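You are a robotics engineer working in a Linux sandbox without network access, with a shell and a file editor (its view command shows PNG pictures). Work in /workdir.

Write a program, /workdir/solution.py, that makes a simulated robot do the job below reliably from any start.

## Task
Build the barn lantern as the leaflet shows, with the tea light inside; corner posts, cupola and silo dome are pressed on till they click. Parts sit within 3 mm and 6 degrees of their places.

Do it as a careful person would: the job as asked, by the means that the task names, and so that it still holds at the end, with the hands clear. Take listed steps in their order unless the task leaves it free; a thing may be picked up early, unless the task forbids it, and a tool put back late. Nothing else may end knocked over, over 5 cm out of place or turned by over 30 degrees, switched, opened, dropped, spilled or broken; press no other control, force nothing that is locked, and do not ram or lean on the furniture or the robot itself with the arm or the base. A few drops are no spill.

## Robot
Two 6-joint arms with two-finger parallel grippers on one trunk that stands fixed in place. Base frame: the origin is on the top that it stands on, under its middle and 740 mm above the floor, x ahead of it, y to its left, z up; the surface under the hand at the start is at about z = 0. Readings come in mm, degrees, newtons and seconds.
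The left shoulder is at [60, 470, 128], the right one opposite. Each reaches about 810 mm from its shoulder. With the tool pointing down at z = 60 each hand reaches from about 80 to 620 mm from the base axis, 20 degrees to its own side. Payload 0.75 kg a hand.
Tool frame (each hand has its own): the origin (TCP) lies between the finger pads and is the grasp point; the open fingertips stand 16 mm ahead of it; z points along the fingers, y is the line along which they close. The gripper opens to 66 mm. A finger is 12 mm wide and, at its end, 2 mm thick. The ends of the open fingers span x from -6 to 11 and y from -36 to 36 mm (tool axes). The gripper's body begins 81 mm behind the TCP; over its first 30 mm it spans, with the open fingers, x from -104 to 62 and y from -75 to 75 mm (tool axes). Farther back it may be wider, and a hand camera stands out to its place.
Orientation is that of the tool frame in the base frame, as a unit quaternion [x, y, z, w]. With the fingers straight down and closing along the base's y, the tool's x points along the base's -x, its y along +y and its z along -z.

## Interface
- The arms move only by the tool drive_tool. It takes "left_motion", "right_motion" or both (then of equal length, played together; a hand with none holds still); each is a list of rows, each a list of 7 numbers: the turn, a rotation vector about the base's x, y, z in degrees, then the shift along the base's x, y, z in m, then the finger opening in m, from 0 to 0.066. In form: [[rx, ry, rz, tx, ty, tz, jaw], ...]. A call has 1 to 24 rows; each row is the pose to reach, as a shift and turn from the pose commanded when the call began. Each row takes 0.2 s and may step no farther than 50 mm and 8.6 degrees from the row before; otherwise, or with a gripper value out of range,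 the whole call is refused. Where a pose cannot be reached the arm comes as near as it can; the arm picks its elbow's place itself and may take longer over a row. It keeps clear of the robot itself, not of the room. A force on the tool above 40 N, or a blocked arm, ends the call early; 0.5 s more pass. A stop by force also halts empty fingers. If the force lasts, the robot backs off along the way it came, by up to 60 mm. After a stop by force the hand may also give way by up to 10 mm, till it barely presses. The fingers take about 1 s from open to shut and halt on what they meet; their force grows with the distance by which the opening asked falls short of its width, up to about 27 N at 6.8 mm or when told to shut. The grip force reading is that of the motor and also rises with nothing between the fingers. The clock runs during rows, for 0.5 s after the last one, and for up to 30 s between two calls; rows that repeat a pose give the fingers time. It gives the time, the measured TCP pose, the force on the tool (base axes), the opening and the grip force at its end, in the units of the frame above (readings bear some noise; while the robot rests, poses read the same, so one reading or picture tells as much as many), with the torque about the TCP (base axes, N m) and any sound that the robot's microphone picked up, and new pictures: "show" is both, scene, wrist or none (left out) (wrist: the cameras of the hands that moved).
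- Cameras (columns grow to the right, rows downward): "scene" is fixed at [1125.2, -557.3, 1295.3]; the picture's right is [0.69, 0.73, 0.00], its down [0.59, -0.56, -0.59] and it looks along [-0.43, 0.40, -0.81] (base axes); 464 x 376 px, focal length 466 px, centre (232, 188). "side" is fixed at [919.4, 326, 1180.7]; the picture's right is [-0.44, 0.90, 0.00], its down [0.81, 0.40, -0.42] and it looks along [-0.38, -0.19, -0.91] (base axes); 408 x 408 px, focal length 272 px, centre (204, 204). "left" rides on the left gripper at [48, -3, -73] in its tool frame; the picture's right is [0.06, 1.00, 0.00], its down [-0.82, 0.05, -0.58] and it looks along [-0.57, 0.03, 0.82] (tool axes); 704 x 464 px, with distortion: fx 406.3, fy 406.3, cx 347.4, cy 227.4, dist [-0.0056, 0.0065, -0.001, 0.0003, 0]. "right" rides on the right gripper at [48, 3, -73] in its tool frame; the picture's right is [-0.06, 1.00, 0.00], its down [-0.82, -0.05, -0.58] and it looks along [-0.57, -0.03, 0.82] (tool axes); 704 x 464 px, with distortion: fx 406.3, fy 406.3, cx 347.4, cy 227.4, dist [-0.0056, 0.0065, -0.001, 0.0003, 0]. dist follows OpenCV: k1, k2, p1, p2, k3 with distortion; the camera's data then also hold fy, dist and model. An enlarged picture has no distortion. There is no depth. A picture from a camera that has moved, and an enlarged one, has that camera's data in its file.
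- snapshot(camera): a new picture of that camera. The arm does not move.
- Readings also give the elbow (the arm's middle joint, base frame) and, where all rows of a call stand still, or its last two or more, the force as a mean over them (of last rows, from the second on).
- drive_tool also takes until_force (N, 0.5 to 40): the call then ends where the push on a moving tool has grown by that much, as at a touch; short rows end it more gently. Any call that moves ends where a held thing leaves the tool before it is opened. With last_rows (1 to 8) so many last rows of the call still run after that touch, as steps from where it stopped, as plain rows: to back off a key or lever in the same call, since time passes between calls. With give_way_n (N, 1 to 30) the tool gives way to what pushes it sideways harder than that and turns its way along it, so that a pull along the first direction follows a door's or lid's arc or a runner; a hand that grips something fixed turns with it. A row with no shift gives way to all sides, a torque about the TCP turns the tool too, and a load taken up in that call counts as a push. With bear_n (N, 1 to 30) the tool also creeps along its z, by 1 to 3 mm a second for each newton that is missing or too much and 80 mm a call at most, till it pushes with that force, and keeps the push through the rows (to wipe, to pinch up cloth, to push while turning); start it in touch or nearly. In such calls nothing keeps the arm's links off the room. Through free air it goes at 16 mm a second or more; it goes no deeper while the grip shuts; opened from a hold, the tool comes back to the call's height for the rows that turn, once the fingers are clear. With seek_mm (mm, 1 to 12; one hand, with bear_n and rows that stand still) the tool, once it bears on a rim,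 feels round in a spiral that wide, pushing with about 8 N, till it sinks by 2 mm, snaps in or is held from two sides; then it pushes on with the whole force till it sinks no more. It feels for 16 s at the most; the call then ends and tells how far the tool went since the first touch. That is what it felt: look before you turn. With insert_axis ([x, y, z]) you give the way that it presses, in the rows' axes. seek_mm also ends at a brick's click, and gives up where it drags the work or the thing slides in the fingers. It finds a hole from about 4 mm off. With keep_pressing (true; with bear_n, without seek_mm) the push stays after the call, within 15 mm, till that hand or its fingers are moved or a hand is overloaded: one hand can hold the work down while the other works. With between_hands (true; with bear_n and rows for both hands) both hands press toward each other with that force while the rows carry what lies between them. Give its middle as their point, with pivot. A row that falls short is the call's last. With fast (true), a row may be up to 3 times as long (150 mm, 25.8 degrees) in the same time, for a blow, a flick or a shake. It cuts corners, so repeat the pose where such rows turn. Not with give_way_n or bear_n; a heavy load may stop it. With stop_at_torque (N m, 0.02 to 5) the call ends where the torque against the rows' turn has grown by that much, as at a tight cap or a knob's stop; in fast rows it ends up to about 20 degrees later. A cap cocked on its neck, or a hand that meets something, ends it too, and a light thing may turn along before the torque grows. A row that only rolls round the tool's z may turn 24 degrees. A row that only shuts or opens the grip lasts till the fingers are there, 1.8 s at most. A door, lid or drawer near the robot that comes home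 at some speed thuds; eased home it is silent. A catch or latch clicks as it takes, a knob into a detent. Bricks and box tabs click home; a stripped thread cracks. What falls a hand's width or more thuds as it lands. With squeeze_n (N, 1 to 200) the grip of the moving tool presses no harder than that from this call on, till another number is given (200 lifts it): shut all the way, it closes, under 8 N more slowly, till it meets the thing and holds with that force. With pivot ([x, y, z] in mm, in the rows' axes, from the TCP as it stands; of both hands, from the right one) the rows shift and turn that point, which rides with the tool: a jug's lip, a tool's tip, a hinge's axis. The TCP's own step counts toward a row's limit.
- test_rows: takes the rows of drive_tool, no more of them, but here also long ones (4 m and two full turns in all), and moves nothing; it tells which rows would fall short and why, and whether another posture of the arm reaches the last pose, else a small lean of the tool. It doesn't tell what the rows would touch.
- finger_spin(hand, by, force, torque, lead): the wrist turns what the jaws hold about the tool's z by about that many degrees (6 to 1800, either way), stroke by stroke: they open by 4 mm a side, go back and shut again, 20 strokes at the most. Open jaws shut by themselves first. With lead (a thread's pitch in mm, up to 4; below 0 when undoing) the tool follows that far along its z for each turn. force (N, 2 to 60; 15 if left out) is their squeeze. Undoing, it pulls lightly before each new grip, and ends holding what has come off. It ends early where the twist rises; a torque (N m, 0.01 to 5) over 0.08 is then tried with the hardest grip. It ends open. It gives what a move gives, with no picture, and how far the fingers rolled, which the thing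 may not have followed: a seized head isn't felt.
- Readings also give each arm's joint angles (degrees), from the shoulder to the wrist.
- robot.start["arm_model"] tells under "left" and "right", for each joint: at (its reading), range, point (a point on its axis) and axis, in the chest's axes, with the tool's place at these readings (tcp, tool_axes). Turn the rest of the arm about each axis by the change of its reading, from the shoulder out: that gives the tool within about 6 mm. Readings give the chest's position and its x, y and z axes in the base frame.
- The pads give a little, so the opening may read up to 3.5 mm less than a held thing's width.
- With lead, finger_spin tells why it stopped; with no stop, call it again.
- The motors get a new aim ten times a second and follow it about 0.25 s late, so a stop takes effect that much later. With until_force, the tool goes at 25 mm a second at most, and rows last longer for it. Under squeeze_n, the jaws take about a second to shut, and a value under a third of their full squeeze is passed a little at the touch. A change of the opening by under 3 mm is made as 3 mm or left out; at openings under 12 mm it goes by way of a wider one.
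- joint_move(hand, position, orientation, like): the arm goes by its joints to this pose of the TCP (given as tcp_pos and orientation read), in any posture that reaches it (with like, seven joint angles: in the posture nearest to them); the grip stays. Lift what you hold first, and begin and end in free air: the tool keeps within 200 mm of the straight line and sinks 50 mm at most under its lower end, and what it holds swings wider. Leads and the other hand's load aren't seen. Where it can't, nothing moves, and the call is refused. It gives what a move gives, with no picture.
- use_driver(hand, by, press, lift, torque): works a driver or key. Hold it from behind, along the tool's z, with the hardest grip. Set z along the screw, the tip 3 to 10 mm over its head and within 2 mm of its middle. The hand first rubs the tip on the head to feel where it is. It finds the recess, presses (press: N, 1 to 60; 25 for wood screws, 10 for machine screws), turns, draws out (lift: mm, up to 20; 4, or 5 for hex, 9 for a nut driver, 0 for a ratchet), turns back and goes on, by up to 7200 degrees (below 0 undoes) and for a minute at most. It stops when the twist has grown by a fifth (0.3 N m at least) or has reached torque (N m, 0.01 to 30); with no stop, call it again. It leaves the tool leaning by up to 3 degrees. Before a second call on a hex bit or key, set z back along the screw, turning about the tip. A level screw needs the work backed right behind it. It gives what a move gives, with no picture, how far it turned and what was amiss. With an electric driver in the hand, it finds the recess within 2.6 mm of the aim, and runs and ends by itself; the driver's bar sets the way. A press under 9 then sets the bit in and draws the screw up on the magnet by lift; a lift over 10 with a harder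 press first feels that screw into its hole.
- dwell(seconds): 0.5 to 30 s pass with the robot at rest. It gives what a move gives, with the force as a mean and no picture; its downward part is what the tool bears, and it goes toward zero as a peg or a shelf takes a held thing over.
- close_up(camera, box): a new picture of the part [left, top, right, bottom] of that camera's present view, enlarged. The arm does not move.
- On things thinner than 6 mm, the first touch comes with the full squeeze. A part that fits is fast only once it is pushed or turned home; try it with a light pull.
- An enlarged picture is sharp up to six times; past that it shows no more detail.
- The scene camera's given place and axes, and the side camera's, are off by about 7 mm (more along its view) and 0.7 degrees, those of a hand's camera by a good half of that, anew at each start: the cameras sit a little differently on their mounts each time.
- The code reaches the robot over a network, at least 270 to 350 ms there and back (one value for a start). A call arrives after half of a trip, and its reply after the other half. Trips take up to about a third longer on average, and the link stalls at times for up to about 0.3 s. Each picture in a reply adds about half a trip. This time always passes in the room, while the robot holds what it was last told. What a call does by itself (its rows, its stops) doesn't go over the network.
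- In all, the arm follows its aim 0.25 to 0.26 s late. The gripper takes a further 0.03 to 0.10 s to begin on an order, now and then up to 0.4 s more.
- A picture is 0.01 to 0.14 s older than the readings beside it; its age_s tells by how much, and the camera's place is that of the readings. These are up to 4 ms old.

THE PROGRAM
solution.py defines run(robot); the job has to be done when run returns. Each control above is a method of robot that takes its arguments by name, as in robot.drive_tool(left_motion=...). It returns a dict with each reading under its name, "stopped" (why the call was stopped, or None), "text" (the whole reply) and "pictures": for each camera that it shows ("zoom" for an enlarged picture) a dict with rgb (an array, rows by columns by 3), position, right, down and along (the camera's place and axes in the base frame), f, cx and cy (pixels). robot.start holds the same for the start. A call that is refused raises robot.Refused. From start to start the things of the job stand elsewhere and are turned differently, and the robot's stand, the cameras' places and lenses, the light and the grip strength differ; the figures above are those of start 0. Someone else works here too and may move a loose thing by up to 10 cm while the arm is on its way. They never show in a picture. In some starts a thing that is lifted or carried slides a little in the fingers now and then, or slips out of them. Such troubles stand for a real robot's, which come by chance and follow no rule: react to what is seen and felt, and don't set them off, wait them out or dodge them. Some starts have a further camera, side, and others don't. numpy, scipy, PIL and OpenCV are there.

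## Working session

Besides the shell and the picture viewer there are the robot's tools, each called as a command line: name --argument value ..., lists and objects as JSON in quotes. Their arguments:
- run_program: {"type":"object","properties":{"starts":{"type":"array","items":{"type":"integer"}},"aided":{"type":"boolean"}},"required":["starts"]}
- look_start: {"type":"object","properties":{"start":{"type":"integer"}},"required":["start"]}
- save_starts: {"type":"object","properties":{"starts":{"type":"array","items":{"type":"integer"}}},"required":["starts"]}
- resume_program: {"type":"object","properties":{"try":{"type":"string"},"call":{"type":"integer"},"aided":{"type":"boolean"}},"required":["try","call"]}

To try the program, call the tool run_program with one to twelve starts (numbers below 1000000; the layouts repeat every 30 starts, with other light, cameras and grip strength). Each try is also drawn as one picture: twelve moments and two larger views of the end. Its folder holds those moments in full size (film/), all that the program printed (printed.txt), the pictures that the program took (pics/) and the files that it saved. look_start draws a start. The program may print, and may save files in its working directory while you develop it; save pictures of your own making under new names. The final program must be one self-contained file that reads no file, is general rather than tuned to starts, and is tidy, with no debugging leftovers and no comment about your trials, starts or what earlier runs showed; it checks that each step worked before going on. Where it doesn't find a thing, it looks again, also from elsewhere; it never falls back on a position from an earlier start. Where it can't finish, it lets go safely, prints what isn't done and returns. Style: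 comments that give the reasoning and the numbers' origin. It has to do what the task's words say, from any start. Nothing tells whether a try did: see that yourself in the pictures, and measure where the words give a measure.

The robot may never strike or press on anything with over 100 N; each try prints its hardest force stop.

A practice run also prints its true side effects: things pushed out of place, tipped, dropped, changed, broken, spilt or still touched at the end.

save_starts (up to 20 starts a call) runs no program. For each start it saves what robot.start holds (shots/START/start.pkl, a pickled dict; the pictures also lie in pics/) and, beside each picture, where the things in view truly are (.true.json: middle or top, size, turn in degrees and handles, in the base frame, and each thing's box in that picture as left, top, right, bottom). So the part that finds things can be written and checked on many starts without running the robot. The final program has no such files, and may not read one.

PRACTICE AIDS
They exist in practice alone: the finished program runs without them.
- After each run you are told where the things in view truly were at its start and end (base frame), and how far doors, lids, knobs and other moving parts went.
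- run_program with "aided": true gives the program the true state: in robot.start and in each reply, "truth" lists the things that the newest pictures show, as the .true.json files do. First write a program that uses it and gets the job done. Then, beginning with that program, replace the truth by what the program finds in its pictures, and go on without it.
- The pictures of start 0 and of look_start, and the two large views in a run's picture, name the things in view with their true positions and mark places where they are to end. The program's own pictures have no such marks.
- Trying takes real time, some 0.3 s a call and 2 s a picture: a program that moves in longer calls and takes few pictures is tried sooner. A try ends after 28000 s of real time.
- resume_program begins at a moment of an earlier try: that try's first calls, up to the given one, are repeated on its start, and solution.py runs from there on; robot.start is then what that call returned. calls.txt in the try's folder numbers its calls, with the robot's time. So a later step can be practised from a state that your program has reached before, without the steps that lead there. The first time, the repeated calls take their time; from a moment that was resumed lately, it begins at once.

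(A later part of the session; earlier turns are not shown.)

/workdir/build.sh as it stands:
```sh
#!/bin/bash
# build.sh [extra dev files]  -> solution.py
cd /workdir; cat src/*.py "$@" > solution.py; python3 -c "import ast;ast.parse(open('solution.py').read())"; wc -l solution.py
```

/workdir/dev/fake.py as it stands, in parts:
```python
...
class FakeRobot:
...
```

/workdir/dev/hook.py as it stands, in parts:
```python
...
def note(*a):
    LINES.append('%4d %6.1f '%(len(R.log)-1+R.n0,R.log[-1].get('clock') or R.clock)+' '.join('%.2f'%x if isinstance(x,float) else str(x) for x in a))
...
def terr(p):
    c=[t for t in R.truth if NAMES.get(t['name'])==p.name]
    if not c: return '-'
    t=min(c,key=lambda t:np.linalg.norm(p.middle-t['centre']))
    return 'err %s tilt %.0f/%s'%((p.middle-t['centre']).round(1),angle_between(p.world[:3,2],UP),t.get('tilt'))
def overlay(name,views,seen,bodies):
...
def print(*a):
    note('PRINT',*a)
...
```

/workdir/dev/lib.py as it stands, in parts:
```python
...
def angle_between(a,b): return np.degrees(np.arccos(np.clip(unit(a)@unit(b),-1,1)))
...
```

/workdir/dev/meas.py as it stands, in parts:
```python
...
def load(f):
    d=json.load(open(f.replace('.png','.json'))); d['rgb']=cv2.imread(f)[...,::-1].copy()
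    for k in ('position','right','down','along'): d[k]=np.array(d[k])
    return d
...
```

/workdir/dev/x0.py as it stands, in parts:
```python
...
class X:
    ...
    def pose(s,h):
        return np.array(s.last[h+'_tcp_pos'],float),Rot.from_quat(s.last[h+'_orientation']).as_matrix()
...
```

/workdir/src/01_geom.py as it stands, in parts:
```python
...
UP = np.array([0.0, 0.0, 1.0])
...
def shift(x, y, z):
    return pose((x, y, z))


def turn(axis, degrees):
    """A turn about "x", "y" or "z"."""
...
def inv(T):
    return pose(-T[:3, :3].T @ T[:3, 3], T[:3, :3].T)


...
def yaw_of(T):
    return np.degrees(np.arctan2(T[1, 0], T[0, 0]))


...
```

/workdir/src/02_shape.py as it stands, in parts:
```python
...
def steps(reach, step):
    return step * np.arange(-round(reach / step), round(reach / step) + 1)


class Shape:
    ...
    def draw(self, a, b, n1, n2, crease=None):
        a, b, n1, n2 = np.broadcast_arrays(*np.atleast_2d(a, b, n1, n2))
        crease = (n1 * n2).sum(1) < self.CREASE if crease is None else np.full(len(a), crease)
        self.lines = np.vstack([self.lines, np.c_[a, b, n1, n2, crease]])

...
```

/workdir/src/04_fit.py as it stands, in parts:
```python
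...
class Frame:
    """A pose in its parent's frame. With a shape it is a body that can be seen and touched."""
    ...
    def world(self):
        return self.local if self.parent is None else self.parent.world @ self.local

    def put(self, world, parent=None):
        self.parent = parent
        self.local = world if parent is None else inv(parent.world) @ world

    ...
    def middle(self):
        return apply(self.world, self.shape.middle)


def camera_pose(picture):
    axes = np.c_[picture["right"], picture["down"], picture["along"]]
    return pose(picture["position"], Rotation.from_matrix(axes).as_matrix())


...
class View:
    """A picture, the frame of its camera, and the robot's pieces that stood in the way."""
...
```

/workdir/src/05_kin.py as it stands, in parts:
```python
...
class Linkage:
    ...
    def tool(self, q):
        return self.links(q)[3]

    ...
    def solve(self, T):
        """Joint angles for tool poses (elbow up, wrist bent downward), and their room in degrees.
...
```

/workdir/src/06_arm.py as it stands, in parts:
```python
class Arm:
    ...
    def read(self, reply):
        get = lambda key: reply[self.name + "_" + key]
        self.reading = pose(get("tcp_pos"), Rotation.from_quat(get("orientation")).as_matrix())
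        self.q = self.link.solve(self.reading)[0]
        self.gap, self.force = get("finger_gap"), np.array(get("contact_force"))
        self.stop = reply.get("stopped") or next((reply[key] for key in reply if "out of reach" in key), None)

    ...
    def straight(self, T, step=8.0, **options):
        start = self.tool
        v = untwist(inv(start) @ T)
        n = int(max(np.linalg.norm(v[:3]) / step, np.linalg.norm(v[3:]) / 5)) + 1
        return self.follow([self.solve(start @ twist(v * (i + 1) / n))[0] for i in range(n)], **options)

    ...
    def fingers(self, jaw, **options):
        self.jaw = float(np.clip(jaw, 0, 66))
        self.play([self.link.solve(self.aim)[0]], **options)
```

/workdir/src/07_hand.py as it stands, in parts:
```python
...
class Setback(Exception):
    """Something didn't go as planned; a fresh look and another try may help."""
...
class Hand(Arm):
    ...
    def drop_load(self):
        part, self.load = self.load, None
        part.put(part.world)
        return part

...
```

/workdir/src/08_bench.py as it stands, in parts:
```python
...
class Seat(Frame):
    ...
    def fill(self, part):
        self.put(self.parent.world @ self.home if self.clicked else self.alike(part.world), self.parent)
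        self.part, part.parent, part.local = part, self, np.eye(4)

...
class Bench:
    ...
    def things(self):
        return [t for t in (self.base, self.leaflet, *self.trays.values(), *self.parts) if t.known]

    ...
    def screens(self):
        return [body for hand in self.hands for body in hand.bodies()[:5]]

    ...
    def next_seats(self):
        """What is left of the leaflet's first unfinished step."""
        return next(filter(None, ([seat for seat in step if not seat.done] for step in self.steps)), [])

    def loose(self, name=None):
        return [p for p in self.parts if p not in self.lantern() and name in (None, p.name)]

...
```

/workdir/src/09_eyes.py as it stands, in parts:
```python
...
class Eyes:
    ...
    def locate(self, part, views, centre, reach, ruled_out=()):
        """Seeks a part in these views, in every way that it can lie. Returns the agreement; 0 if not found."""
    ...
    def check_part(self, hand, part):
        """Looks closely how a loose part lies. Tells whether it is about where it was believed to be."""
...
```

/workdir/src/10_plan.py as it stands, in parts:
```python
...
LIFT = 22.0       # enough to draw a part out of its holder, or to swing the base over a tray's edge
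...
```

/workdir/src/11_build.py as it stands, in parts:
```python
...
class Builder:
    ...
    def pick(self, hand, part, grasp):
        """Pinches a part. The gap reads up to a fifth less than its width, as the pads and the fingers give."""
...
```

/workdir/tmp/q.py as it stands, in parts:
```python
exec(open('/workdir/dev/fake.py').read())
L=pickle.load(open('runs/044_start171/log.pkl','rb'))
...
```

resume_program --try "041_start171" --call 197 --aided true

```text
start 171: the program ran to its end; ended at 1503 s after 501 calls; force stops 0; side effects: none; picture: runs/045_start171/film.png
truly, at the start (base frame, mm): barn yard base middle [474.0, 69.0, 7.0], turned -91.0 degrees; led tea light middle [521.0, -301.0, 27.0], turned 108.0 degrees; barn side wall middle [508.0, -143.0, 40.0], turned 86.0 degrees; barn side wall middle [576.0, 272.0, 40.0], turned 90.0 degrees; barn door wall middle [460.0, -267.0, 60.0], turned 86.0 degrees; barn rear wall middle [536.0, 399.0, 60.0], turned 90.0 degrees; barn roof middle [389.0, -187.0, 43.0], turned -92.0 degrees; fish weather vane middle [375.0, 402.0, 15.0], turned -34.0 degrees; barn silo middle [487.0, 459.0, 58.0], turned 130.0 degrees; picket fence middle [501.0, 267.0, 28.0], turned 90.0 degrees; barn corner post middle [567.0, -307.0, 45.0], turned 86.0 degrees; barn corner post middle [646.0, 432.0, 45.0], turned 90.0 degrees; barn corner post middle [571.0, -252.0, 45.0], turned 86.0 degrees; barn corner post middle [646.0, 377.0, 45.0], turned 90.0 degrees; barn cupola middle [349.0, 326.0, 14.0], turned -154.0 degrees; silo dome middle [672.0, 244.0, 20.0], turned 142.0 degrees
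truly, at the end (base frame, mm): barn yard base middle [395.0, 36.0, 7.0], turned 88.0 degrees; led tea light middle [394.0, 8.0, 24.0], turned -128.0 degrees; barn side wall middle [508.0, -143.0, 40.0], turned 86.0 degrees; barn side wall middle [576.0, 271.0, 40.0], turned 90.0 degrees; barn door wall middle [460.0, -267.0, 60.0], turned 86.0 degrees; barn rear wall middle [536.0, 398.0, 60.0], turned 90.0 degrees; barn roof middle [377.0, -184.0, 43.0], turned -89.0 degrees; fish weather vane middle [375.0, 402.0, 15.0], turned -34.0 degrees; barn silo middle [487.0, 458.0, 58.0], turned 130.0 degrees; picket fence middle [501.0, 266.0, 28.0], turned 90.0 degrees; barn corner post middle [439.0, -35.0, 42.0], turned -92.0 degrees; barn corner post middle [349.0, 51.0, 42.0], turned -2.0 degrees; barn corner post middle [347.0, -33.0, 42.0], turned 179.0 degrees; barn corner post middle [441.0, 49.0, 42.0], turned -1.0 degrees; barn cupola middle [349.0, 326.0, 14.0], turned -154.0 degrees; silo dome middle [672.0, 243.0, 20.0], turned 142.0 degrees
seats 5 setbacks 1
MB 358 cpu 301 wall 1315
```

```bash
cd /workdir; d=$(ls -d runs/04*_start171 | tail -1); echo $d; grep -E "PRINT|STOP|SEEK|EXC|FAILED|CARRY|DONE|locate post|stock|PRESS" $d/notes.txt | grep -v "Not done" | cut -c1-200
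```

```text
runs/045_start171
 122  774.1 stock tea light:err [-2.4 -3.3  0.4] tilt 93/92 roof:err [-3.1 -3.5 -0.3] tilt 0/0 cupola:err [-0.6 -2.8 -0.1] tilt 75/77 vane:err [ 0.8 -1.9 -0.4] tilt 0/0 silo:err [ 0.  -4.2 -0.5] tilt 
 134  834.5 PRINT Setback: no hand can take the tea light to its seat.
 146  897.1 CARRY tea light right cost 7.16 slant 80 from [ 458. -179.   27.] to [ 255. -400.   19.] DETOUR
 191  980.2 CARRY tea light right cost 4.10 slant 45 from [ 255. -399.   18.] to [393.   7.  25.] 
 236 1060.5 DONE tea light [ 0.  -0.2 -0.4  0.3  0.2  0. ]
 247 1089.0 CARRY post left cost 0.67 slant 20 from [647. 373.  45.] to [439.  46.  42.] 
 295 1156.8 DONE post clicked
 298 1156.8 SEEK roof
 325 1236.2 CARRY post left cost 0.17 slant 10 from [647. 426.  45.] to [347.  50.  42.] 
 373 1304.1 DONE post clicked
 383 1324.2 CARRY post right cost 0.04 slant 5 from [ 564. -311.   45.] to [436. -37.  42.] 
 432 1395.6 DONE post clicked
 443 1417.3 CARRY post right cost 0.00 slant 0 from [ 567. -256.   45.] to [344. -34.  42.] 
 495 1489.7 DONE post clicked
```

```bash
cd /workdir && cat > tmp/topple.py <<'E'

STOP_AFTER=lambda s,p:s.bench.next_seats()[0].name=='side wall'
_co=Builder.carry_out; DROPPED=[]
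def co(s,plan):
    hand,part,grasp=plan.hand,plan.part,plan.grasp
    if part.name!='post' or DROPPED: return _co(s,plan)
    DROPPED.append(1); home=part.world; rng=np.random.default_rng(int(abs(R.start['left_tcp_pos'][0]*1000+R.start['right_tcp_pos'][1]*10)))
    tray=s.bench.trays[1 if part.middle[1]>s.bench.base.middle[1] else -1]
    s.pick(hand,part,grasp); hand.straight(shift(0,0,LIFT)@hand.tool,4)
    # foot just beyond the holder, top leaning over the tray's far edge
    for lean in (25,20,16,14):
        F=pose(home[:3,3])@turn('z',yaw_of(tray.world)+rng.uniform(-25,25))
        T=F@shift(21,0,12)@turn('y',lean)@inv(F)@home@grasp.tool
        if hand.solve(T)[1]>2: break
    else:
        T=F@shift(42,0,14)@inv(F)@home@grasp.tool; lean=0
        if hand.solve(T)[1]<1: T=F@shift(-35,0,30)@turn('y',-20)@inv(F)@home@grasp.tool; lean=-20
    hand.straight(shift(0,0,10)@T,4); hand.straight(T,4)
    hand.drop_load(); hand.fingers(45); hand.straight(shift(0,0,30)@hand.tool@shift(0,0,-45),5)
    part.put(home); note('TOPPLED',lean,terr(part))
    raise Setback('toppled on purpose')
Builder.carry_out=co
E
./build.sh dev/hook.py tmp/topple.py; mkdir -p tmp/src046; cp -r src tmp/src046/
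```

```text
2478 solution.py
```

run_program --starts '[171,180,181,182,183,185,187,188]' --aided true

```text
start 171: the program ran to its end; ended at 1169 s after 585 calls; force stops 0; side effects: none; picture: runs/046_start171/film.png
truly, at the start (base frame, mm): barn yard base middle [474.0, 69.0, 7.0], turned -91.0 degrees; led tea light middle [521.0, -301.0, 27.0], turned 108.0 degrees; barn side wall middle [508.0, -143.0, 40.0], turned 86.0 degrees; barn side wall middle [576.0, 272.0, 40.0], turned 90.0 degrees; barn door wall middle [460.0, -267.0, 60.0], turned 86.0 degrees; barn rear wall middle [536.0, 399.0, 60.0], turned 90.0 degrees; barn roof middle [389.0, -187.0, 43.0], turned -92.0 degrees; fish weather vane middle [375.0, 402.0, 15.0], turned -34.0 degrees; barn silo middle [487.0, 459.0, 58.0], turned 130.0 degrees; picket fence middle [501.0, 267.0, 28.0], turned 90.0 degrees; barn corner post middle [567.0, -307.0, 45.0], turned 86.0 degrees; barn corner post middle [646.0, 432.0, 45.0], turned 90.0 degrees; barn corner post middle [571.0, -252.0, 45.0], turned 86.0 degrees; barn corner post middle [646.0, 377.0, 45.0], turned 90.0 degrees; barn cupola middle [349.0, 326.0, 14.0], turned -154.0 degrees; silo dome middle [672.0, 244.0, 20.0], turned 142.0 degrees
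truly, at the end (base frame, mm): barn yard base middle [395.0, 39.0, 7.0], turned 90.0 degrees; led tea light middle [396.0, 11.0, 24.0], turned -169.0 degrees; barn side wall middle [507.0, -143.0, 40.0], turned 86.0 degrees; barn side wall middle [576.0, 272.0, 40.0], turned 90.0 degrees; barn door wall middle [459.0, -267.0, 60.0], turned 86.0 degrees; barn rear wall middle [535.0, 399.0, 60.0], turned 90.0 degrees; barn roof middle [388.0, -186.0, 43.0], turned -92.0 degrees; fish weather vane middle [375.0, 402.0, 15.0], turned -34.0 degrees; barn silo middle [486.0, 459.0, 58.0], turned 131.0 degrees; picket fence middle [501.0, 267.0, 28.0], turned 90.0 degrees; barn corner post middle [441.0, -32.0, 42.0], turned -90.0 degrees; barn corner post middle [349.0, 53.0, 42.0], turned 0.0 degrees; barn corner post middle [349.0, -31.0, 42.0], turned 179.0 degrees; barn corner post middle [441.0, 52.0, 42.0], turned 0.0 degrees; barn cupola middle [349.0, 326.0, 14.0], turned -154.0 degrees; silo dome middle [672.0, 244.0, 20.0], turned 142.0 degrees
seats 5 setbacks 2
MB 350 cpu 229 wall 1887

start 180: the program ran to its end; ended at 1671 s after 746 calls; force stops 0; side effects: none; picture: runs/046_start180/film.png
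truly, at the start (base frame, mm): barn yard base middle [508.0, -4.0, 7.0], turned -146.0 degrees; led tea light middle [560.0, -378.0, 27.0], turned 130.0 degrees; barn side wall middle [524.0, -236.0, 40.0], turned 102.0 degrees; barn side wall middle [556.0, 210.0, 40.0], turned 85.0 degrees; barn door wall middle [511.0, -368.0, 60.0], turned 102.0 degrees; barn rear wall middle [527.0, 340.0, 60.0], turned 85.0 degrees; barn roof middle [408.0, -306.0, 43.0], turned 15.0 degrees; fish weather vane middle [267.0, 270.0, 15.0], turned 72.0 degrees; barn silo middle [482.0, 319.0, 58.0], turned -81.0 degrees; picket fence middle [481.0, 211.0, 28.0], turned 85.0 degrees; barn corner post middle [625.0, -378.0, 45.0], turned 102.0 degrees; barn corner post middle [639.0, 364.0, 45.0], turned 85.0 degrees; barn corner post middle [614.0, -324.0, 45.0], turned 102.0 degrees; barn corner post middle [634.0, 309.0, 45.0], turned 85.0 degrees; barn cupola middle [363.0, 322.0, 14.0], turned 133.0 degrees; silo dome middle [651.0, 208.0, 20.0], turned -89.0 degrees
truly, at the end (base frame, mm): barn yard base middle [386.0, 28.0, 7.0], turned 79.0 degrees; led tea light middle [382.0, 1.0, 24.0], turned 41.0 degrees; barn side wall middle [524.0, -236.0, 40.0], turned 102.0 degrees; barn side wall middle [549.0, 208.0, 40.0], turned 87.0 degrees; barn door wall middle [511.0, -368.0, 60.0], turned 102.0 degrees; barn rear wall middle [518.0, 341.0, 60.0], turned 86.0 degrees; barn roof middle [408.0, -306.0, 43.0], turned 15.0 degrees; fish weather vane middle [267.0, 270.0, 15.0], turned 72.0 degrees; barn silo middle [473.0, 320.0, 58.0], turned -81.0 degrees; picket fence middle [474.0, 212.0, 28.0], turned 86.0 degrees; barn corner post middle [419.0, -49.0, 42.0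], turned 169.0 degrees; barn corner post middle [344.0, 50.0, 42.0], turned -11.0 degrees; barn corner post middle [328.0, -32.0, 42.0], turned -11.0 degrees; barn corner post middle [434.0, 33.0, 42.0], turned -10.0 degrees; barn cupola middle [361.0, 322.0, 14.0], turned 141.0 degrees; silo dome middle [645.0, 211.0, 20.0], turned -89.0 degrees
seats 5 setbacks 8
MB 355 cpu 423 wall 2437

start 181: the program ran to its end; ended at 1637 s after 804 calls; force stops 0; side effects: none; picture: runs/046_start181/film.png
truly, at the start (base frame, mm): barn yard base middle [533.0, -11.0, 7.0], turned 94.0 degrees; led tea light middle [685.0, -313.0, 23.0], turned -44.0 degrees; barn side wall middle [561.0, -219.0, 40.0], turned 91.0 degrees; barn side wall middle [548.0, 195.0, 40.0], turned 93.0 degrees; barn door wall middle [523.0, -346.0, 60.0], turned 91.0 degrees; barn rear wall middle [501.0, 319.0, 60.0], turned 93.0 degrees; barn roof middle [448.0, -241.0, 43.0], turned 91.0 degrees; barn silo middle [446.0, 293.0, 58.0], turned -18.0 degrees; picket fence middle [473.0, 186.0, 28.0], turned 93.0 degrees; barn corner post middle [634.0, -377.0, 45.0], turned 91.0 degrees; barn corner post middle [609.0, 358.0, 45.0], turned 93.0 degrees; barn corner post middle [633.0, -322.0, 45.0], turned 91.0 degrees; barn corner post middle [612.0, 303.0, 45.0], turned 93.0 degrees; barn cupola middle [344.0, 289.0, 14.0], turned -73.0 degrees; silo dome middle [667.0, 149.0, 18.0], turned -118.0 degrees; cotton square middle [136.0, -932.0, 123.0], its own corners [[260.0, -1032.0, 123.0], [239.0, -816.0, 124.0], [19.0, -836.0, 123.0], [41.0, -1053.0, 124.0]], 100% lying open
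truly, at the end (base frame, mm): barn yard base middle [416.0, -30.0, 7.0], turned -68.0 degrees; led tea light middle [406.0, -4.0, 24.0], turned 39.0 degrees; barn side wall middle [421.0, -43.0, 47.0], turned 22.0 degrees; barn side wall middle [548.0, 195.0, 40.0], turned 93.0 degrees; barn door wall middle [523.0, -346.0, 60.0], turned 91.0 degrees; barn rear wall middle [501.0, 319.0, 60.0], turned 93.0 degrees; barn roof middle [448.0, -241.0, 43.0], turned 91.0 degrees; barn silo middle [446.0, 293.0, 58.0], turned -18.0 degrees; picket fence middle [473.0, 186.0, 28.0], turned 93.0 degrees; barn corner post middle [379.0, -60.0, 42.0], turned -157.0 degrees; barn corner post middle [347.0, 18.0, 42.0], turned 112.0 degrees; barn corner post middle [464.0, -26.0, 42.0], turned -158.0 degrees; barn corner post middle [433.0, 52.0, 42.0], turned 112.0 degrees; barn cupola middle [344.0, 289.0, 14.0], turned -73.0 degrees; silo dome middle [667.0, 149.0, 18.0], turned -118.0 degrees; barn lantern parts board middle [526.0, -284.0, 10.0], turned 91.0 degrees
seats 6 setbacks 2
MB 365 cpu 441 wall 2550

start 182: the program ran to its end; ended at 1612 s after 601 calls; force stops 0; side effects: none; picture: runs/046_start182/film.png
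truly, at the start (base frame, mm): barn yard base middle [467.0, 89.0, 7.0], turned -103.0 degrees; led tea light middle [541.0, -277.0, 27.0], turned -129.0 degrees; barn side wall middle [517.0, -151.0, 40.0], turned 90.0 degrees; barn side wall middle [558.0, 292.0, 40.0], turned 83.0 degrees; barn door wall middle [477.0, -278.0, 60.0], turned 90.0 degrees; barn rear wall middle [533.0, 423.0, 60.0], turned 83.0 degrees; barn roof middle [406.0, -135.0, 43.0], turned -31.0 degrees; barn silo middle [586.0, 447.0, 58.0], turned 169.0 degrees; picket fence middle [483.0, 296.0, 28.0], turned 83.0 degrees; barn corner post middle [587.0, -311.0, 45.0], turned 90.0 degrees; barn corner post middle [646.0, 443.0, 45.0], turned 83.0 degrees; barn corner post middle [587.0, -256.0, 45.0], turned 90.0 degrees; barn corner post middle [640.0, 388.0, 45.0], turned 83.0 degrees; barn cupola middle [364.0, 324.0, 14.0], turned 173.0 degrees; silo dome middle [659.0, 319.0, 20.0], turned -125.0 degrees; barn lantern leaflet middle [197.0, 56.0, 133.0], turned 84.0 degrees
truly, at the end (base frame, mm): barn yard base middle [405.0, 65.0, 7.0], turned 77.0 degrees; led tea light middle [399.0, 38.0, 24.0], turned -45.0 degrees; barn side wall middle [517.0, -151.0, 40.0], turned 90.0 degrees; barn side wall middle [557.0, 292.0, 40.0], turned 83.0 degrees; barn door wall middle [477.0, -278.0, 60.0], turned 90.0 degrees; barn rear wall middle [533.0, 423.0, 60.0], turned 83.0 degrees; barn roof middle [406.0, -135.0, 43.0], turned -31.0 degrees; barn silo middle [581.0, 450.0, 58.0], turned -176.0 degrees; picket fence middle [482.0, 296.0, 28.0], turned 83.0 degrees; barn corner post middle [345.0, 7.0, 42.0], turned 167.0 degrees; barn corner post middle [711.0, 426.0, 7.0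], turned 65.0 degrees; barn corner post middle [435.0, -13.0, 42.0], turned 77.0 degrees; barn corner post middle [363.0, 89.0, 42.0], turned -103.0 degrees; barn cupola middle [364.0, 324.0, 14.0], turned 173.0 degrees; silo dome middle [658.0, 319.0, 20.0], turned -125.0 degrees; hand towel middle [340.0, -604.0, -75.0], its own corners [[465.0, -608.0, -186.0], [221.0, -575.0, -179.0], [226.0, -599.0, -186.0], [463.0, -624.0, -179.0]], 8% lying open
seats 4 setbacks 13
MB 356 cpu 518 wall 2421

start 183: the program ran to its end; ended at 1169 s after 560 calls; force stops 0; side effects: none; picture: runs/046_start183/film.png
truly, at the start (base frame, mm): barn yard base middle [534.0, 102.0, 7.0], turned -157.0 degrees; led tea light middle [613.0, -121.0, 27.0], turned 135.0 degrees; barn side wall middle [525.0, -128.0, 40.0], turned 99.0 degrees; barn side wall middle [483.0, 282.0, 40.0], turned 96.0 degrees; barn door wall middle [504.0, -260.0, 60.0], turned 99.0 degrees; barn rear wall middle [431.0, 404.0, 60.0], turned 96.0 degrees; barn roof middle [416.0, -165.0, 43.0], turned 99.0 degrees; fish weather vane middle [265.0, 309.0, 15.0], turned -5.0 degrees; barn silo middle [362.0, 414.0, 58.0], turned 71.0 degrees; picket fence middle [409.0, 269.0, 28.0], turned 96.0 degrees; barn corner post middle [618.0, -276.0, 45.0], turned 99.0 degrees; barn corner post middle [537.0, 448.0, 45.0], turned 96.0 degrees; barn corner post middle [610.0, -222.0, 45.0], turned 99.0 degrees; barn corner post middle [542.0, 393.0, 45.0], turned 96.0 degrees; barn cupola middle [320.0, 181.0, 14.0], turned -130.0 degrees; silo dome middle [532.0, 271.0, 20.0], turned -116.0 degrees
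truly, at the end (base frame, mm): barn yard base middle [379.0, 27.0, 7.0], turned 100.0 degrees; led tea light middle [384.0, 1.0, 24.0], turned -144.0 degrees; barn side wall middle [525.0, -128.0, 40.0], turned 99.0 degrees; barn side wall middle [483.0, 282.0, 40.0], turned 96.0 degrees; barn door wall middle [504.0, -260.0, 60.0], turned 99.0 degrees; barn rear wall middle [431.0, 404.0, 60.0], turned 96.0 degrees; barn roof middle [416.0, -165.0, 43.0], turned 99.0 degrees; fish weather vane middle [265.0, 309.0, 15.0], turned -5.0 degrees; barn silo middle [362.0, 414.0, 58.0], turned 71.0 degrees; picket fence middle [409.0, 269.0, 28.0], turned 96.0 degrees; barn corner post middle [437.0, -33.0, 42.0], turned 100.0 degrees; barn corner post middle [422.0, 49.0, 42.0], turned 10.0 degrees; barn corner post middle [346.0, -50.0, 42.0], turned 100.0 degrees; barn corner post middle [331.0, 33.0, 42.0], turned 100.0 degrees; barn cupola middle [320.0, 181.0, 14.0], turned -130.0 degrees; silo dome middle [532.0, 271.0, 20.0], turned -116.0 degrees
seats 5 setbacks 2
MB 370 cpu 250 wall 1890

start 185: the program ran to its end; ended at 1164 s after 549 calls; force stops 0; side effects: none; picture: runs/046_start185/film.png
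truly, at the start (base frame, mm): barn yard base middle [454.0, 66.0, 7.0], turned -25.0 degrees; led tea light middle [556.0, -177.0, 27.0], turned 88.0 degrees; barn side wall middle [507.0, -169.0, 40.0], turned 102.0 degrees; barn side wall middle [511.0, 274.0, 40.0], turned 88.0 degrees; barn door wall middle [495.0, -301.0, 60.0], turned 102.0 degrees; barn rear wall middle [474.0, 402.0, 60.0], turned 88.0 degrees; barn roof middle [383.0, -176.0, 43.0], turned 118.0 degrees; fish weather vane middle [317.0, 254.0, 15.0], turned -88.0 degrees; barn silo middle [404.0, 463.0, 58.0], turned 22.0 degrees; picket fence middle [436.0, 271.0, 28.0], turned 88.0 degrees; barn corner post middle [610.0, -310.0, 45.0], turned 102.0 degrees; barn corner post middle [585.0, 432.0, 45.0], turned 88.0 degrees; barn corner post middle [598.0, -256.0, 45.0], turned 102.0 degrees; barn corner post middle [583.0, 377.0, 45.0], turned 88.0 degrees; barn cupola middle [293.0, 363.0, 14.0], turned -34.0 degrees; silo dome middle [623.0, 226.0, 19.0], turned 132.0 degrees
truly, at the end (base frame, mm): barn yard base middle [372.0, 56.0, 7.0], turned 82.0 degrees; led tea light middle [368.0, 29.0, 24.0], turned 105.0 degrees; barn side wall middle [507.0, -169.0, 40.0], turned 102.0 degrees; barn side wall middle [511.0, 274.0, 40.0], turned 88.0 degrees; barn door wall middle [496.0, -301.0, 60.0], turned 102.0 degrees; barn rear wall middle [474.0, 402.0, 60.0], turned 88.0 degrees; barn roof middle [383.0, -176.0, 43.0], turned 118.0 degrees; fish weather vane middle [317.0, 254.0, 15.0], turned -88.0 degrees; barn silo middle [404.0, 463.0, 58.0], turned 22.0 degrees; picket fence middle [436.0, 271.0, 28.0], turned 88.0 degrees; barn corner post middle [407.0, -19.0, 42.0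], turned -98.0 degrees; barn corner post middle [419.0, 64.0, 42.0], turned -8.0 degrees; barn corner post middle [316.0, -6.0, 42.0], turned 82.0 degrees; barn corner post middle [328.0, 77.0, 42.0], turned 172.0 degrees; barn cupola middle [293.0, 363.0, 14.0], turned -34.0 degrees; silo dome middle [623.0, 226.0, 19.0], turned 132.0 degrees
seats 5 setbacks 2
MB 349 cpu 224 wall 1872

start 187: the program ran to its end; ended at 1273 s after 639 calls; force stops 0; side effects: none; picture: runs/046_start187/film.png
truly, at the start (base frame, mm): barn yard base middle [500.0, 10.0, 7.0], turned -177.0 degrees; led tea light middle [612.0, -351.0, 27.0], turned 87.0 degrees; barn side wall middle [571.0, -207.0, 40.0], turned 105.0 degrees; barn side wall middle [516.0, 237.0, 40.0], turned 94.0 degrees; barn door wall middle [564.0, -340.0, 60.0], turned 105.0 degrees; barn rear wall middle [466.0, 360.0, 60.0], turned 94.0 degrees; barn roof middle [466.0, -255.0, 43.0], turned 105.0 degrees; fish weather vane middle [269.0, 316.0, 15.0], turned -12.0 degrees; barn silo middle [384.0, 320.0, 58.0], turned -5.0 degrees; picket fence middle [441.0, 226.0, 28.0], turned 94.0 degrees; barn corner post middle [679.0, -344.0, 45.0], turned 105.0 degrees; barn corner post middle [573.0, 402.0, 45.0], turned 94.0 degrees; barn corner post middle [665.0, -291.0, 45.0], turned 105.0 degrees; barn corner post middle [577.0, 347.0, 45.0], turned 94.0 degrees; barn cupola middle [345.0, 254.0, 22.0], turned -16.0 degrees; silo dome middle [628.0, 180.0, 18.0], turned 170.0 degrees
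truly, at the end (base frame, mm): barn yard base middle [420.0, -16.0, 7.0], turned 94.0 degrees; led tea light middle [423.0, -44.0, 24.0], turned 66.0 degrees; barn side wall middle [564.0, -210.0, 40.0], turned 103.0 degrees; barn side wall middle [516.0, 237.0, 40.0], turned 94.0 degrees; barn door wall middle [553.0, -342.0, 60.0], turned 103.0 degrees; barn rear wall middle [466.0, 360.0, 60.0], turned 94.0 degrees; barn roof middle [458.0, -255.0, 43.0], turned 103.0 degrees; fish weather vane middle [269.0, 316.0, 15.0], turned -12.0 degrees; barn silo middle [384.0, 320.0, 58.0], turned -5.0 degrees; picket fence middle [441.0, 226.0, 28.0], turned 94.0 degrees; barn corner post middle [379.0, -89.0, 42.0], turned -85.0 degrees; barn corner post middle [373.0, -5.0, 42.0], turned -86.0 degrees; barn corner post middle [471.0, -82.0, 42.0], turned -86.0 degrees; barn corner post middle [465.0, 2.0, 42.0], turned -86.0 degrees; barn cupola middle [347.0, 257.0, 22.0], turned 35.0 degrees; silo dome middle [628.0, 180.0, 18.0], turned 170.0 degrees
seats 5 setbacks 4
MB 354 cpu 257 wall 2004

start 188: the program ran to its end; ended at 1541 s after 672 calls; force stops 0; side effects: none; picture: runs/046_start188/film.png
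truly, at the start (base frame, mm): barn yard base middle [436.0, 150.0, 7.0], turned -2.0 degrees; led tea light middle [571.0, -38.0, 27.0], turned -28.0 degrees; barn side wall middle [533.0, -65.0, 40.0], turned 93.0 degrees; barn side wall middle [472.0, 358.0, 40.0], turned 100.0 degrees; barn door wall middle [499.0, -194.0, 60.0], turned 93.0 degrees; barn rear wall middle [411.0, 476.0, 60.0], turned 100.0 degrees; barn roof middle [421.0, -91.0, 43.0], turned 93.0 degrees; fish weather vane middle [282.0, 331.0, 15.0], turned -16.0 degrees; barn silo middle [352.0, 486.0, 58.0], turned 48.0 degrees; picket fence middle [399.0, 340.0, 28.0], turned 100.0 degrees; barn corner post middle [611.0, -222.0, 45.0], turned 93.0 degrees; barn corner post middle [513.0, 527.0, 45.0], turned 100.0 degrees; barn corner post middle [608.0, -167.0, 45.0], turned 93.0 degrees; barn corner post middle [523.0, 473.0, 45.0], turned 100.0 degrees; barn cupola middle [286.0, 286.0, 14.0], turned 152.0 degrees; silo dome middle [576.0, 299.0, 17.0], turned -25.0 degrees
truly, at the end (base frame, mm): barn yard base middle [375.0, 101.0, 7.0], turned 88.0 degrees; led tea light middle [374.0, 73.0, 24.0], turned -104.0 degrees; barn side wall middle [521.0, -70.0, 40.0], turned 90.0 degrees; barn side wall middle [472.0, 358.0, 40.0], turned 100.0 degrees; barn door wall middle [481.0, -197.0, 60.0], turned 90.0 degrees; barn rear wall middle [410.0, 476.0, 60.0], turned 100.0 degrees; barn roof middle [446.0, -93.0, 43.0], turned 90.0 degrees; fish weather vane middle [282.0, 331.0, 15.0], turned -16.0 degrees; barn silo middle [352.0, 485.0, 58.0], turned 48.0 degrees; picket fence middle [399.0, 339.0, 28.0], turned 100.0 degrees; barn corner post middle [328.0, 32.0, 42.0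], turned 178.0 degrees; barn corner post middle [422.0, 114.0, 42.0], turned 89.0 degrees; barn corner post middle [420.0, 30.0, 42.0], turned -92.0 degrees; barn corner post middle [330.0, 116.0, 42.0], turned 88.0 degrees; barn cupola middle [286.0, 286.0, 14.0], turned 152.0 degrees; silo dome middle [576.0, 299.0, 17.0], turned -25.0 degrees
seats 5 setbacks 7
MB 389 cpu 456 wall 2370
```

```bash
cd /workdir; for d in runs/046_*; do echo "== $d"; sed -n '/TOPPLED/,$p' $d/notes.txt | grep -E "TOPPLED|PRINT|STOP|SEEK|EXC|FAILED|CARRY|DONE|locate post|PRESS" | grep -v -E "Not done|on purpose" | cut -c1-130 | head -40; done
```

```text
== runs/046_start171
 260  581.1 TOPPLED 0 err [ 0.4 -4.5 -0.5] tilt 0/0
 270  600.6 CARRY post left cost 0.66 slant 20 from [646. 372.  44.] to [440.  49.  42.] 
 321  671.2 DONE post clicked
 332  694.6   gauge post FAILED ag 0.25 v4 t7 chg [0. 0. 0. 0. 0. 0.] err [-96.6   0.5  37.5] tilt 0/90
 332  694.6   locate post 0.00 [646. 428.  44.] err [-96.6   0.5  37.5] tilt 0/90
 332  694.6 PRINT Setback: the post is no longer where it was.
 335  705.3 SEEK post
 345  724.1   locate post 0.76 [744. 421.   7.] err [ 0.8 -5.6  0. ] tilt 91/90
 358  760.0 CARRY post right cost 0.04 slant 5 from [ 564. -311.   45.] to [438. -34.  42.] 
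 403  827.9 DONE post clicked
 414  849.1 CARRY post right cost 0.00 slant 0 from [ 567. -256.   45.] to [347. -33.  42.] 
 461  920.8 DONE post clicked
 472  968.2 CARRY post left cost 7.91 slant 125 from [743. 422.   7.] to [305. 425.   7.] DETOUR
 530 1064.3 CARRY post left cost 4.85 slant 35 from [307. 425.   7.] to [347.  50.  42.] 
 582 1154.1 DONE post clicked
== runs/046_start180
 367  780.0 TOPPLED -20 err [-0.4 -3.  -1.4] tilt 0/0
 378  799.9 CARRY post left cost 0.16 slant 10 from [639. 361.  43.] to [343.  46.  42.] 
 423  869.6 DONE post clicked
 434  893.4   gauge post FAILED ag 0.21 v4 t7 chg [-0. -0. -0.  0.  0.  0.] err [70.6 26.  28.6] tilt 0/90
 434  893.4   locate post 0.00 [634. 306.  44.] err [70.6 26.  28.6] tilt 0/90
 434  893.4 PRINT Setback: the post is no longer where it was.
 437  904.5 SEEK post
 448  929.7   locate post 0.82 [563. 275.  12.] err [ 0.1 -5.1 -3.5] tilt 87/90
 465  983.1 CARRY post right cost 0.04 slant 5 from [ 613. -329.   45.] to [328. -36.  42.] 
 512 1054.5 DONE post clicked
 523 1076.4 CARRY post right cost 0.04 slant 5 from [ 624. -383.   46.] to [418. -53.  42.] 
 569 1140.3 DONE post clicked
 579 1188.4 PRINT Setback: no hand can take the post to its seat.
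 590 1245.6 PRINT Setback: no hand can take the post to its seat.
 601 1303.0 PRINT Setback: no hand can take the post to its seat.
 612 1360.2 PRINT Setback: no hand can take the post to its seat.
 623 1416.7 PRINT Setback: no hand can take the post to its seat.
 634 1472.1 CARRY post left cost 7.28 slant 95 from [562. 277.  15.] to [305. 375.   7.] DETOUR
 696 1580.7 CARRY post left cost 3.59 slant 50 from [305. 375.   6.] to [434.  29.  42.] 
 743 1658.0 DONE post clicked
== runs/046_start181
 258  595.9 TOPPLED 0 err [ 8.6 -0.  -1. ] tilt 0/0
 270  650.5   gauge post FAILED ag 0.22 v4 t6 chg [-0.  0. -0.  0.  0.  0.] err [ 7.6 55.  -1. ] tilt 0/0
 270  650.5   locate post 0.00 [ 642. -322.   44.] err [ 7.6 55.  -1. ] tilt 0/0
 270  650.5 PRINT Setback: the post is no longer where it was.
 273  660.2 SEEK post
 284  685.0   locate post 0.83 [ 740. -316.    7.] err [ 9.5  1.1 -0.3] tilt 90/90
 298  745.7 CARRY post right cost 0.16 slant 10 from [ 643. -377.   43.] to [387. -59.  42.] 
 349  812.3 DONE post [-0.1  0.1  1.4  0.  -0.1  1.3]
 351  812.3 PRESS post
 375  852.0 DONE post clicked
 384  892.8 CARRY post left cost 0.04 slant 5 from [621. 305.  44.] to [441.  53.  42.] 
 442  973.7 DONE post clicked
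 454 1018.8 CARRY post left cost 0.04 slant 5 from [617. 360.  45.] to [356.  18.  42.] 
 506 1089.7 DONE post [ 0.2  0.   1.4  0.1  0.  -0.2]
 508 1089.7 PRESS post
 529 1123.9 DONE post clicked
 539 1163.1 CARRY post right cost 7.48 slant 125 from [ 739. -317.    6.] to [ 330. -400.    7.] DETOUR
 598 1277.0 CARRY post right cost 3.54 slant 90 from [ 330. -399.    7.] to [ 255. -400.    7.] DETOUR
 653 1370.5 CARRY post right cost 4.13 slant 50 from [ 255. -401.    7.] to [473. -24.  42.] 
 704 1440.3 DONE post [-0.3 -0.2  1.5  0.1 -0.1  0.4]
 706 1440.3 PRESS post
 728 1480.9 DONE post clicked
 738 1521.9 CARRY side wall right cost 1.98 slant 20 from [ 570. -218.   40.] to [431. -42.  46.] 
 800 1617.3 DONE side wall [ 0.7  0.4 -0.2 -0.1 -0.1 -0.1]
== runs/046_start182
== runs/046_start183
 235  539.1 TOPPLED -20 err [ 3.3  7.9 -0.3] tilt 0/0
 247  564.2   gauge post FAILED ag 0.40 v4 t7 chg [ 0. -0.  0.  0.  0.  0.] err [-4.7 61.9 -0.3] tilt 0/0
 247  564.2   locate post 0.00 [ 613. -214.   45.] err [-4.7 61.9 -0.3] tilt 0/0
 247  564.2 PRINT Setback: the post is no longer where it was.
 250  574.4 SEEK post
 261  598.9   locate post 0.78 [ 543. -201.   16.] err [4.6 7.4 0.6] tilt 91/90
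 276  646.4 CARRY post right cost 0.16 slant 10 from [ 622. -269.   45.] to [439. -27.  42.] 
 323  717.9 DONE post clicked
 332  735.3 CARRY post left cost 0.00 slant 0 from [542. 402.  44.] to [333.  39.  42.] 
 380  806.9 DONE post clicked
 392  835.3 CARRY post left cost 0.00 slant 0 from [537. 456.  44.] to [424.  56.  42.] 
 438  900.0 DONE post clicked
 448  949.8 CARRY post right cost 7.29 slant 100 from [ 542. -200.   15.] to [ 305. -300.    7.] DETOUR
 506 1059.2 CARRY post right cost 4.41 slant 45 from [ 307. -299.    7.] to [349. -44.  42.] 
 557 1152.8 DONE post clicked
== runs/046_start185
 227  546.7 TOPPLED -20 err [-2.8 -5.1 -0.3] tilt 0/0
 238  565.2   gauge post FAILED ag 0.28 v4 t6 chg [ 0. -0. -0.  0.  0.  0.] err [  9.2 -59.1  -0.3] tilt 0/0
 238  565.2   locate post 0.00 [ 607. -315.   45.] err [  9.2 -59.1  -0.3] tilt 0/0
 238  565.2 PRINT Setback: the post is no longer where it was.
 241  575.7 SEEK post
 252  598.0   locate post 0.94 [ 544. -346.   14.] err [-2.9 -3.7 -0.8] tilt 89/90
 267  638.6 CARRY post right cost 0.04 slant 5 from [ 596. -261.   45.] to [315. -10.  42.] 
 316  718.7 DONE post clicked
 327  741.4 CARRY post left cost 0.00 slant 0 from [586. 428.  44.] to [418.  60.  42.] 
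 371  814.9 DONE post clicked
 383  840.5 CARRY post left cost 0.00 slant 0 from [584. 373.  45.] to [327.  73.  42.] 
 432  926.5 DONE post clicked
 443  973.7 CARRY post right cost 4.50 slant 110 from [ 544. -347.   15.] to [ 230. -300.    7.] DETOUR
 498 1069.4 CARRY post right cost 5.04 slant 50 from [ 233. -299.    6.] to [406. -24.  42.] 
 547 1152.5 DONE post clicked
== runs/046_start187
 221  491.9 TOPPLED -20 err [-2.2  2.7 -0.2] tilt 0/0
 232  510.1   gauge post FAILED ag 0.41 v4 t6 chg [ 0. -0. -0.  0.  0.  0.] err [-16.2  55.7  -0.2] tilt 0/0
 232  510.1   locate post 0.00 [ 663. -288.   45.] err [-16.2  55.7  -0.2] tilt 0/0
 232  510.1 PRINT Setback: the post is no longer where it was.
 235  519.8 SEEK post
 246  543.2   locate post 0.80 [ 606. -326.   16.] err [-1.9  3.1  0.5] tilt 90/90
 261  587.1 CARRY post right cost 0.65 slant 20 from [ 677. -341.   45.] to [376. -89.  42.] 
 319  673.5 DONE post [0.3 0.1 1.5 0.1 0.  0.5]
 321  673.5 PRESS post
 344  714.7 DONE post clicked
 354  735.2 CARRY post left cost 0.50 slant 15 from [573. 349.  45.] to [463.   1.  42.] 
 408  811.4 DONE post [-0.2 -0.2  1.5 -0.1 -0.1 -0.2]
 410  811.4 PRESS post
 436  857.0 DONE post clicked
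 446  874.9 CARRY post left cost 0.04 slant 5 from [569. 404.  45.] to [370.  -4.  42.] 
 495  951.9 DONE post clicked
 506  995.9 PRINT Setback: no hand can take the post to its seat.
 517 1045.9 PRINT Setback: no hand can take the post to its seat.
 528 1095.3 CARRY post right cost 6.35 slant 95 from [ 606. -326.   15.] to [ 255. -400.    7.] DETOUR
 584 1185.1 CARRY post right cost 4.22 slant 60 from [ 255. -399.    7.] to [468. -81.  42.] 
 636 1260.6 DONE post clicked
== runs/046_start188
 262  676.4 TOPPLED -20 err [-0.3  0.9 -1.4] tilt 0/0
 273  697.5   gauge post FAILED ag 0.21 v4 t7 chg [-0.  0.  0.  0.  0.  0.] err [-3.3 55.9 -1.4] tilt 0/0
 273  697.5   locate post 0.00 [ 609. -167.   44.] err [-3.3 55.9 -1.4] tilt 0/0
 273  697.5 PRINT Setback: the post is no longer where it was.
 276  708.1 SEEK post
 287  730.2   locate post 0.88 [ 546. -203.   16.] err [0.6 1.8 0.7] tilt 90/90
 301  766.1 CARRY post right cost 0.16 slant 10 from [ 612. -222.   44.] to [327.  32.  42.] 
 357  850.7 DONE post [ 0.3  0.1  1.4 -0.   0.1  0. ]
 359  850.7 PRESS post
 384  900.7 DONE post clicked
 395  925.1 CARRY post left cost 0.00 slant 0 from [512. 528.  45.] to [422. 114.  42.] 
 443 1009.5 DONE post clicked
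 455 1033.5 CARRY post left cost 0.00 slant 0 from [522. 474.  45.] to [330. 116.  42.] 
 503 1106.8 DONE post clicked
 513 1150.6 PRINT Setback: no hand can take the post to its seat.
 522 1190.7 PRINT Setback: no hand can take the post to its seat.
 532 1236.1 PRINT Setback: no hand can take the post to its seat.
 542 1280.7 PRINT Setback: no hand can take the post to its seat.
 552 1325.4 CARRY post right cost 5.93 slant 100 from [ 546. -204.   14.] to [ 230. -200.    7.] DETOUR
 621 1440.8 CARRY post right cost 3.66 slant 45 from [ 229. -200.    6.] to [420.  30.  42.] 
 669 1525.5 DONE post clicked
```

```bash
cd /workdir; cp tmp/src039/solution.py solution.py; sed -n '/DONE tea light/,$p' runs/046_start182/notes.txt | grep -E "TOPPLED|PRINT|STOP|SEEK|EXC|FAILED|CARRY|DONE|locate|PRESS|TEXT.*(short|thud)" | grep -v -E "Not done" | cut -c1-170 | head -50; grep "gauge post" runs/046_start182/notes.txt | tail -2
```

```text
 208  524.8 DONE tea light [ 0.3 -0.6 -0.5  0.7  0.5  0. ]
 237  582.6 TEXT left hand out of reach, approached as far as the arm can: row 1 (row 1: the arm can't take that pose from this posture; short by 0.0 mm and 3.0 degrees)
 237  582.6 PRINT Setback: the left arm has stopped: row 1 (row 1: the arm can't take that pose from this posture; short by 0.0 mm and 3.0 degrees).
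 249  608.6 CARRY post left cost 0.35 slant 10 from [641. 386.  45.] to [364.  89.  42.] 
 306  713.8 DONE post clicked
 318  743.0 CARRY post right cost 0.16 slant 10 from [ 586. -258.   44.] to [436. -13.  42.] 
 368  817.4 DONE post clicked
 380  844.4 CARRY post right cost 0.00 slant 0 from [ 586. -313.   43.] to [346.   7.  42.] 
 435  929.0 DONE post [-0.3 -0.3  1.2 -0.   0.   0.2]
 437  929.0 PRESS post
 460  967.5 DONE post clicked
 471 1022.8   gauge post FAILED ag 0.30 v4 t7 chg [ 0. -0.  0.  0.  0.  0.] err [-104.7   11.2   78.7] tilt 23/90
 471 1022.8   locate post 0.00 [606. 437.  86.] err [-104.7   11.2   78.7] tilt 23/90
 471 1022.8 PRINT Setback: the post is no longer where it was.
 475 1035.2 SEEK post
 486 1061.2   locate post 0.89 [713. 423.   8.] err [ 2.  -2.8  1.1] tilt 90/90
 500 1125.4 PRINT Setback: no hand can take the post to its seat.
 510 1172.9 PRINT Setback: no hand can take the post to its seat.
 520 1222.5 PRINT Setback: no hand can take the post to its seat.
 530 1272.8 PRINT Setback: no hand can take the post to its seat.
 540 1321.2 PRINT Setback: no hand can take the post to its seat.
 550 1369.6 PRINT Setback: no hand can take the post to its seat.
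 560 1417.5 PRINT Setback: no hand can take the post to its seat.
 570 1464.4 PRINT Setback: no hand can take the post to its seat.
 580 1511.4 PRINT Setback: no hand can take the post to its seat.
 590 1558.0 PRINT Setback: no hand can take the post to its seat.
 600 1605.0 PRINT Setback: no hand can take the post to its seat.
 601 1612.2 PRINT Giving up: the post can't be fitted.
 590 1558.0   gauge post  ag 0.92 v4 t2 chg [ 0.   0.1 -0.  -0.  -0.  -0. ] err [ 2.  -1.9  1.1] tilt 90/90
 600 1605.0   gauge post  ag 0.94 v4 t2 chg [ 0.  -0.2 -0.1  0.   0.   0. ] err [ 2.  -2.1  1. ] tilt 90/90
```

```bash
cd /workdir && ls runs/041_start171/pics/ | grep png | awk -F_ '$1>=735 && $1<=812' | sed 's/.png//' | tr '\n' ' '; cat > tmp/q2.py <<'E'
exec(open('/workdir/dev/fake.py').read())
New=Eyes; exec(open('tmp/src039/src/09_eyes.py').read()); Old=Eyes
SS=pickle.load(open('runs/046_start171/states.pkl','rb')); S=SS[sorted(SS)[2]]
r=FakeRobot(171); b=Bench(r)
for h,d in zip(b.hands,S['hands']):
    for k,v in d.items(): setattr(h,k,v)
    h.mount.local=d['m']; h.q=h.rest; h.gap=66; h.frame.local=h.tool
for t,(T,k) in zip((b.base,b.leaflet,*b.trays.values(),*b.parts),S['things']): t.put(T); t.known=k
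cam=Frame(S['scene'])
def view(f):
    p=load(f); side=f[:-4].split('_')[-1]
    if side in('zoom','scene'): return View(p,cam,b.screens())
    h=b.hands[side=='left']; h.q=h.link.solve(camera_pose(p)@inv(h.told_mount))[0]; h.frame.local=h.tool
    v=View(p,Frame(h.mount.local,Frame(h.tool)),b.screens()); h.q=h.rest; h.frame.local=h.tool; return v
def views(a,z): return [view(f) for f in sorted(glob.glob('runs/041_start171/pics/*.png')) if a<=int(os.path.basename(f).split('_')[0])<=z]
b.seats[0].clicked=True; b.seats[0].fill(b.parts[0])
posts=b.loose('post'); lost=min(posts,key=lambda t:np.linalg.norm(t.middle[:2]-(571,-252))); posts.remove(lost)
seats=sorted(b.steps[1],key=lambda s:np.linalg.norm(s.middle[:2]-(347,-33)))[1:]
for s,p in zip(seats,posts): s.clicked=True; s.fill(p)
home=lost.middle
for a,z,c,reach in eval(sys.argv[1]):
    V=views(a,z)
    for E in Old,New:
        e=E.__new__(E); e.bench=b; t0=time.time(); ag=e.locate(lost,V,c or home,reach)
        print(a,z,len(V),'old' if E is Old else 'new','%.2f'%ag,lost.middle.round() if ag else '-','tilt %.0f'%angle_between(lost.world[:3,2],UP),'%.0fs'%(time.time()-t0),flush=True)
E
```

```text
737_right 738_zoom 741_right 743_right 745_right 747_right 749_right 752_right 754_right 757_right 759_right 761_right 763_right 766_right 768_zoom 771_right 772_zoom 775_right 776_zoom 779_left 781_left 784_left 786_left 788_left 790_left 793_left 795_left 797_left 799_left 801_left 803_left 806_zoom 808_left 809_zoom 811_left 812_zoom 
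```

```bash
cd /workdir && ls runs/041_start171/pics/ | grep png | awk -F_ '$1>=705 && $1<=738' | sed 's/.png//' | tr '\n' ' '; echo; timeout 550 python3 tmp/q2.py "[(741,768,(430,-330),(300,330)),(779,806,(430,330),(300,330))]"
```

```text
707_zoom 708_zoom 712_right 713_zoom 716_right 717_zoom 719_zoom 720_zoom 722_right 724_right 726_right 728_right 730_zoom 733_right 734_zoom 737_right 738_zoom 
741 768 13 old 0.88 [434. -39.  48.] tilt 1 7s
741 768 13 new 0.81 [ 615. -254.   13.] tilt 98 43s
779 806 13 old 0.82 [436.  55.  51.] tilt 2 18s
779 806 13 new 0.00 - tilt 2 38s
```

```bash
cd /workdir && cat >> tmp/q2.py <<'E'
        if len(sys.argv)>2:
            W=views(733,738); e.inspect=lambda *a:W; ok=e.check_part(b.hands[0],lost); print('   close',ok,lost.middle.round(1),'axis',lost.world[:3,2].round(2))
            cv2.imwrite('tmp/ov_%s.jpg'%('old' if E is Old else 'new'),np.hstack([draw(v,[lost],b.things()) for v in W[1::2]]))
E
timeout 550 python3 tmp/q2.py "[(722,730,None,(130,130)),(741,768,(430,-330),(300,330))]" 1
```

```text
722 730 5 old 0.80 [ 623. -253.    9.] tilt 91 4s
   close False [ 623.1 -253.5    8.8] axis [ 1.   -0.04 -0.01]
722 730 5 new 0.92 [ 624. -254.   13.] tilt 99 7s
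   close True [ 623.6 -254.1   13.1] axis [ 0.99 -0.03 -0.15]
741 768 13 old 0.88 [434. -39.  48.] tilt 1 8s
   close False [433.9 -39.   47.9] axis [-0.01  0.02  1.  ]
741 768 13 new 0.81 [ 615. -254.   13.] tilt 98 41s
   close True [ 623.6 -254.2   13.1] axis [ 0.99 -0.04 -0.15]
```

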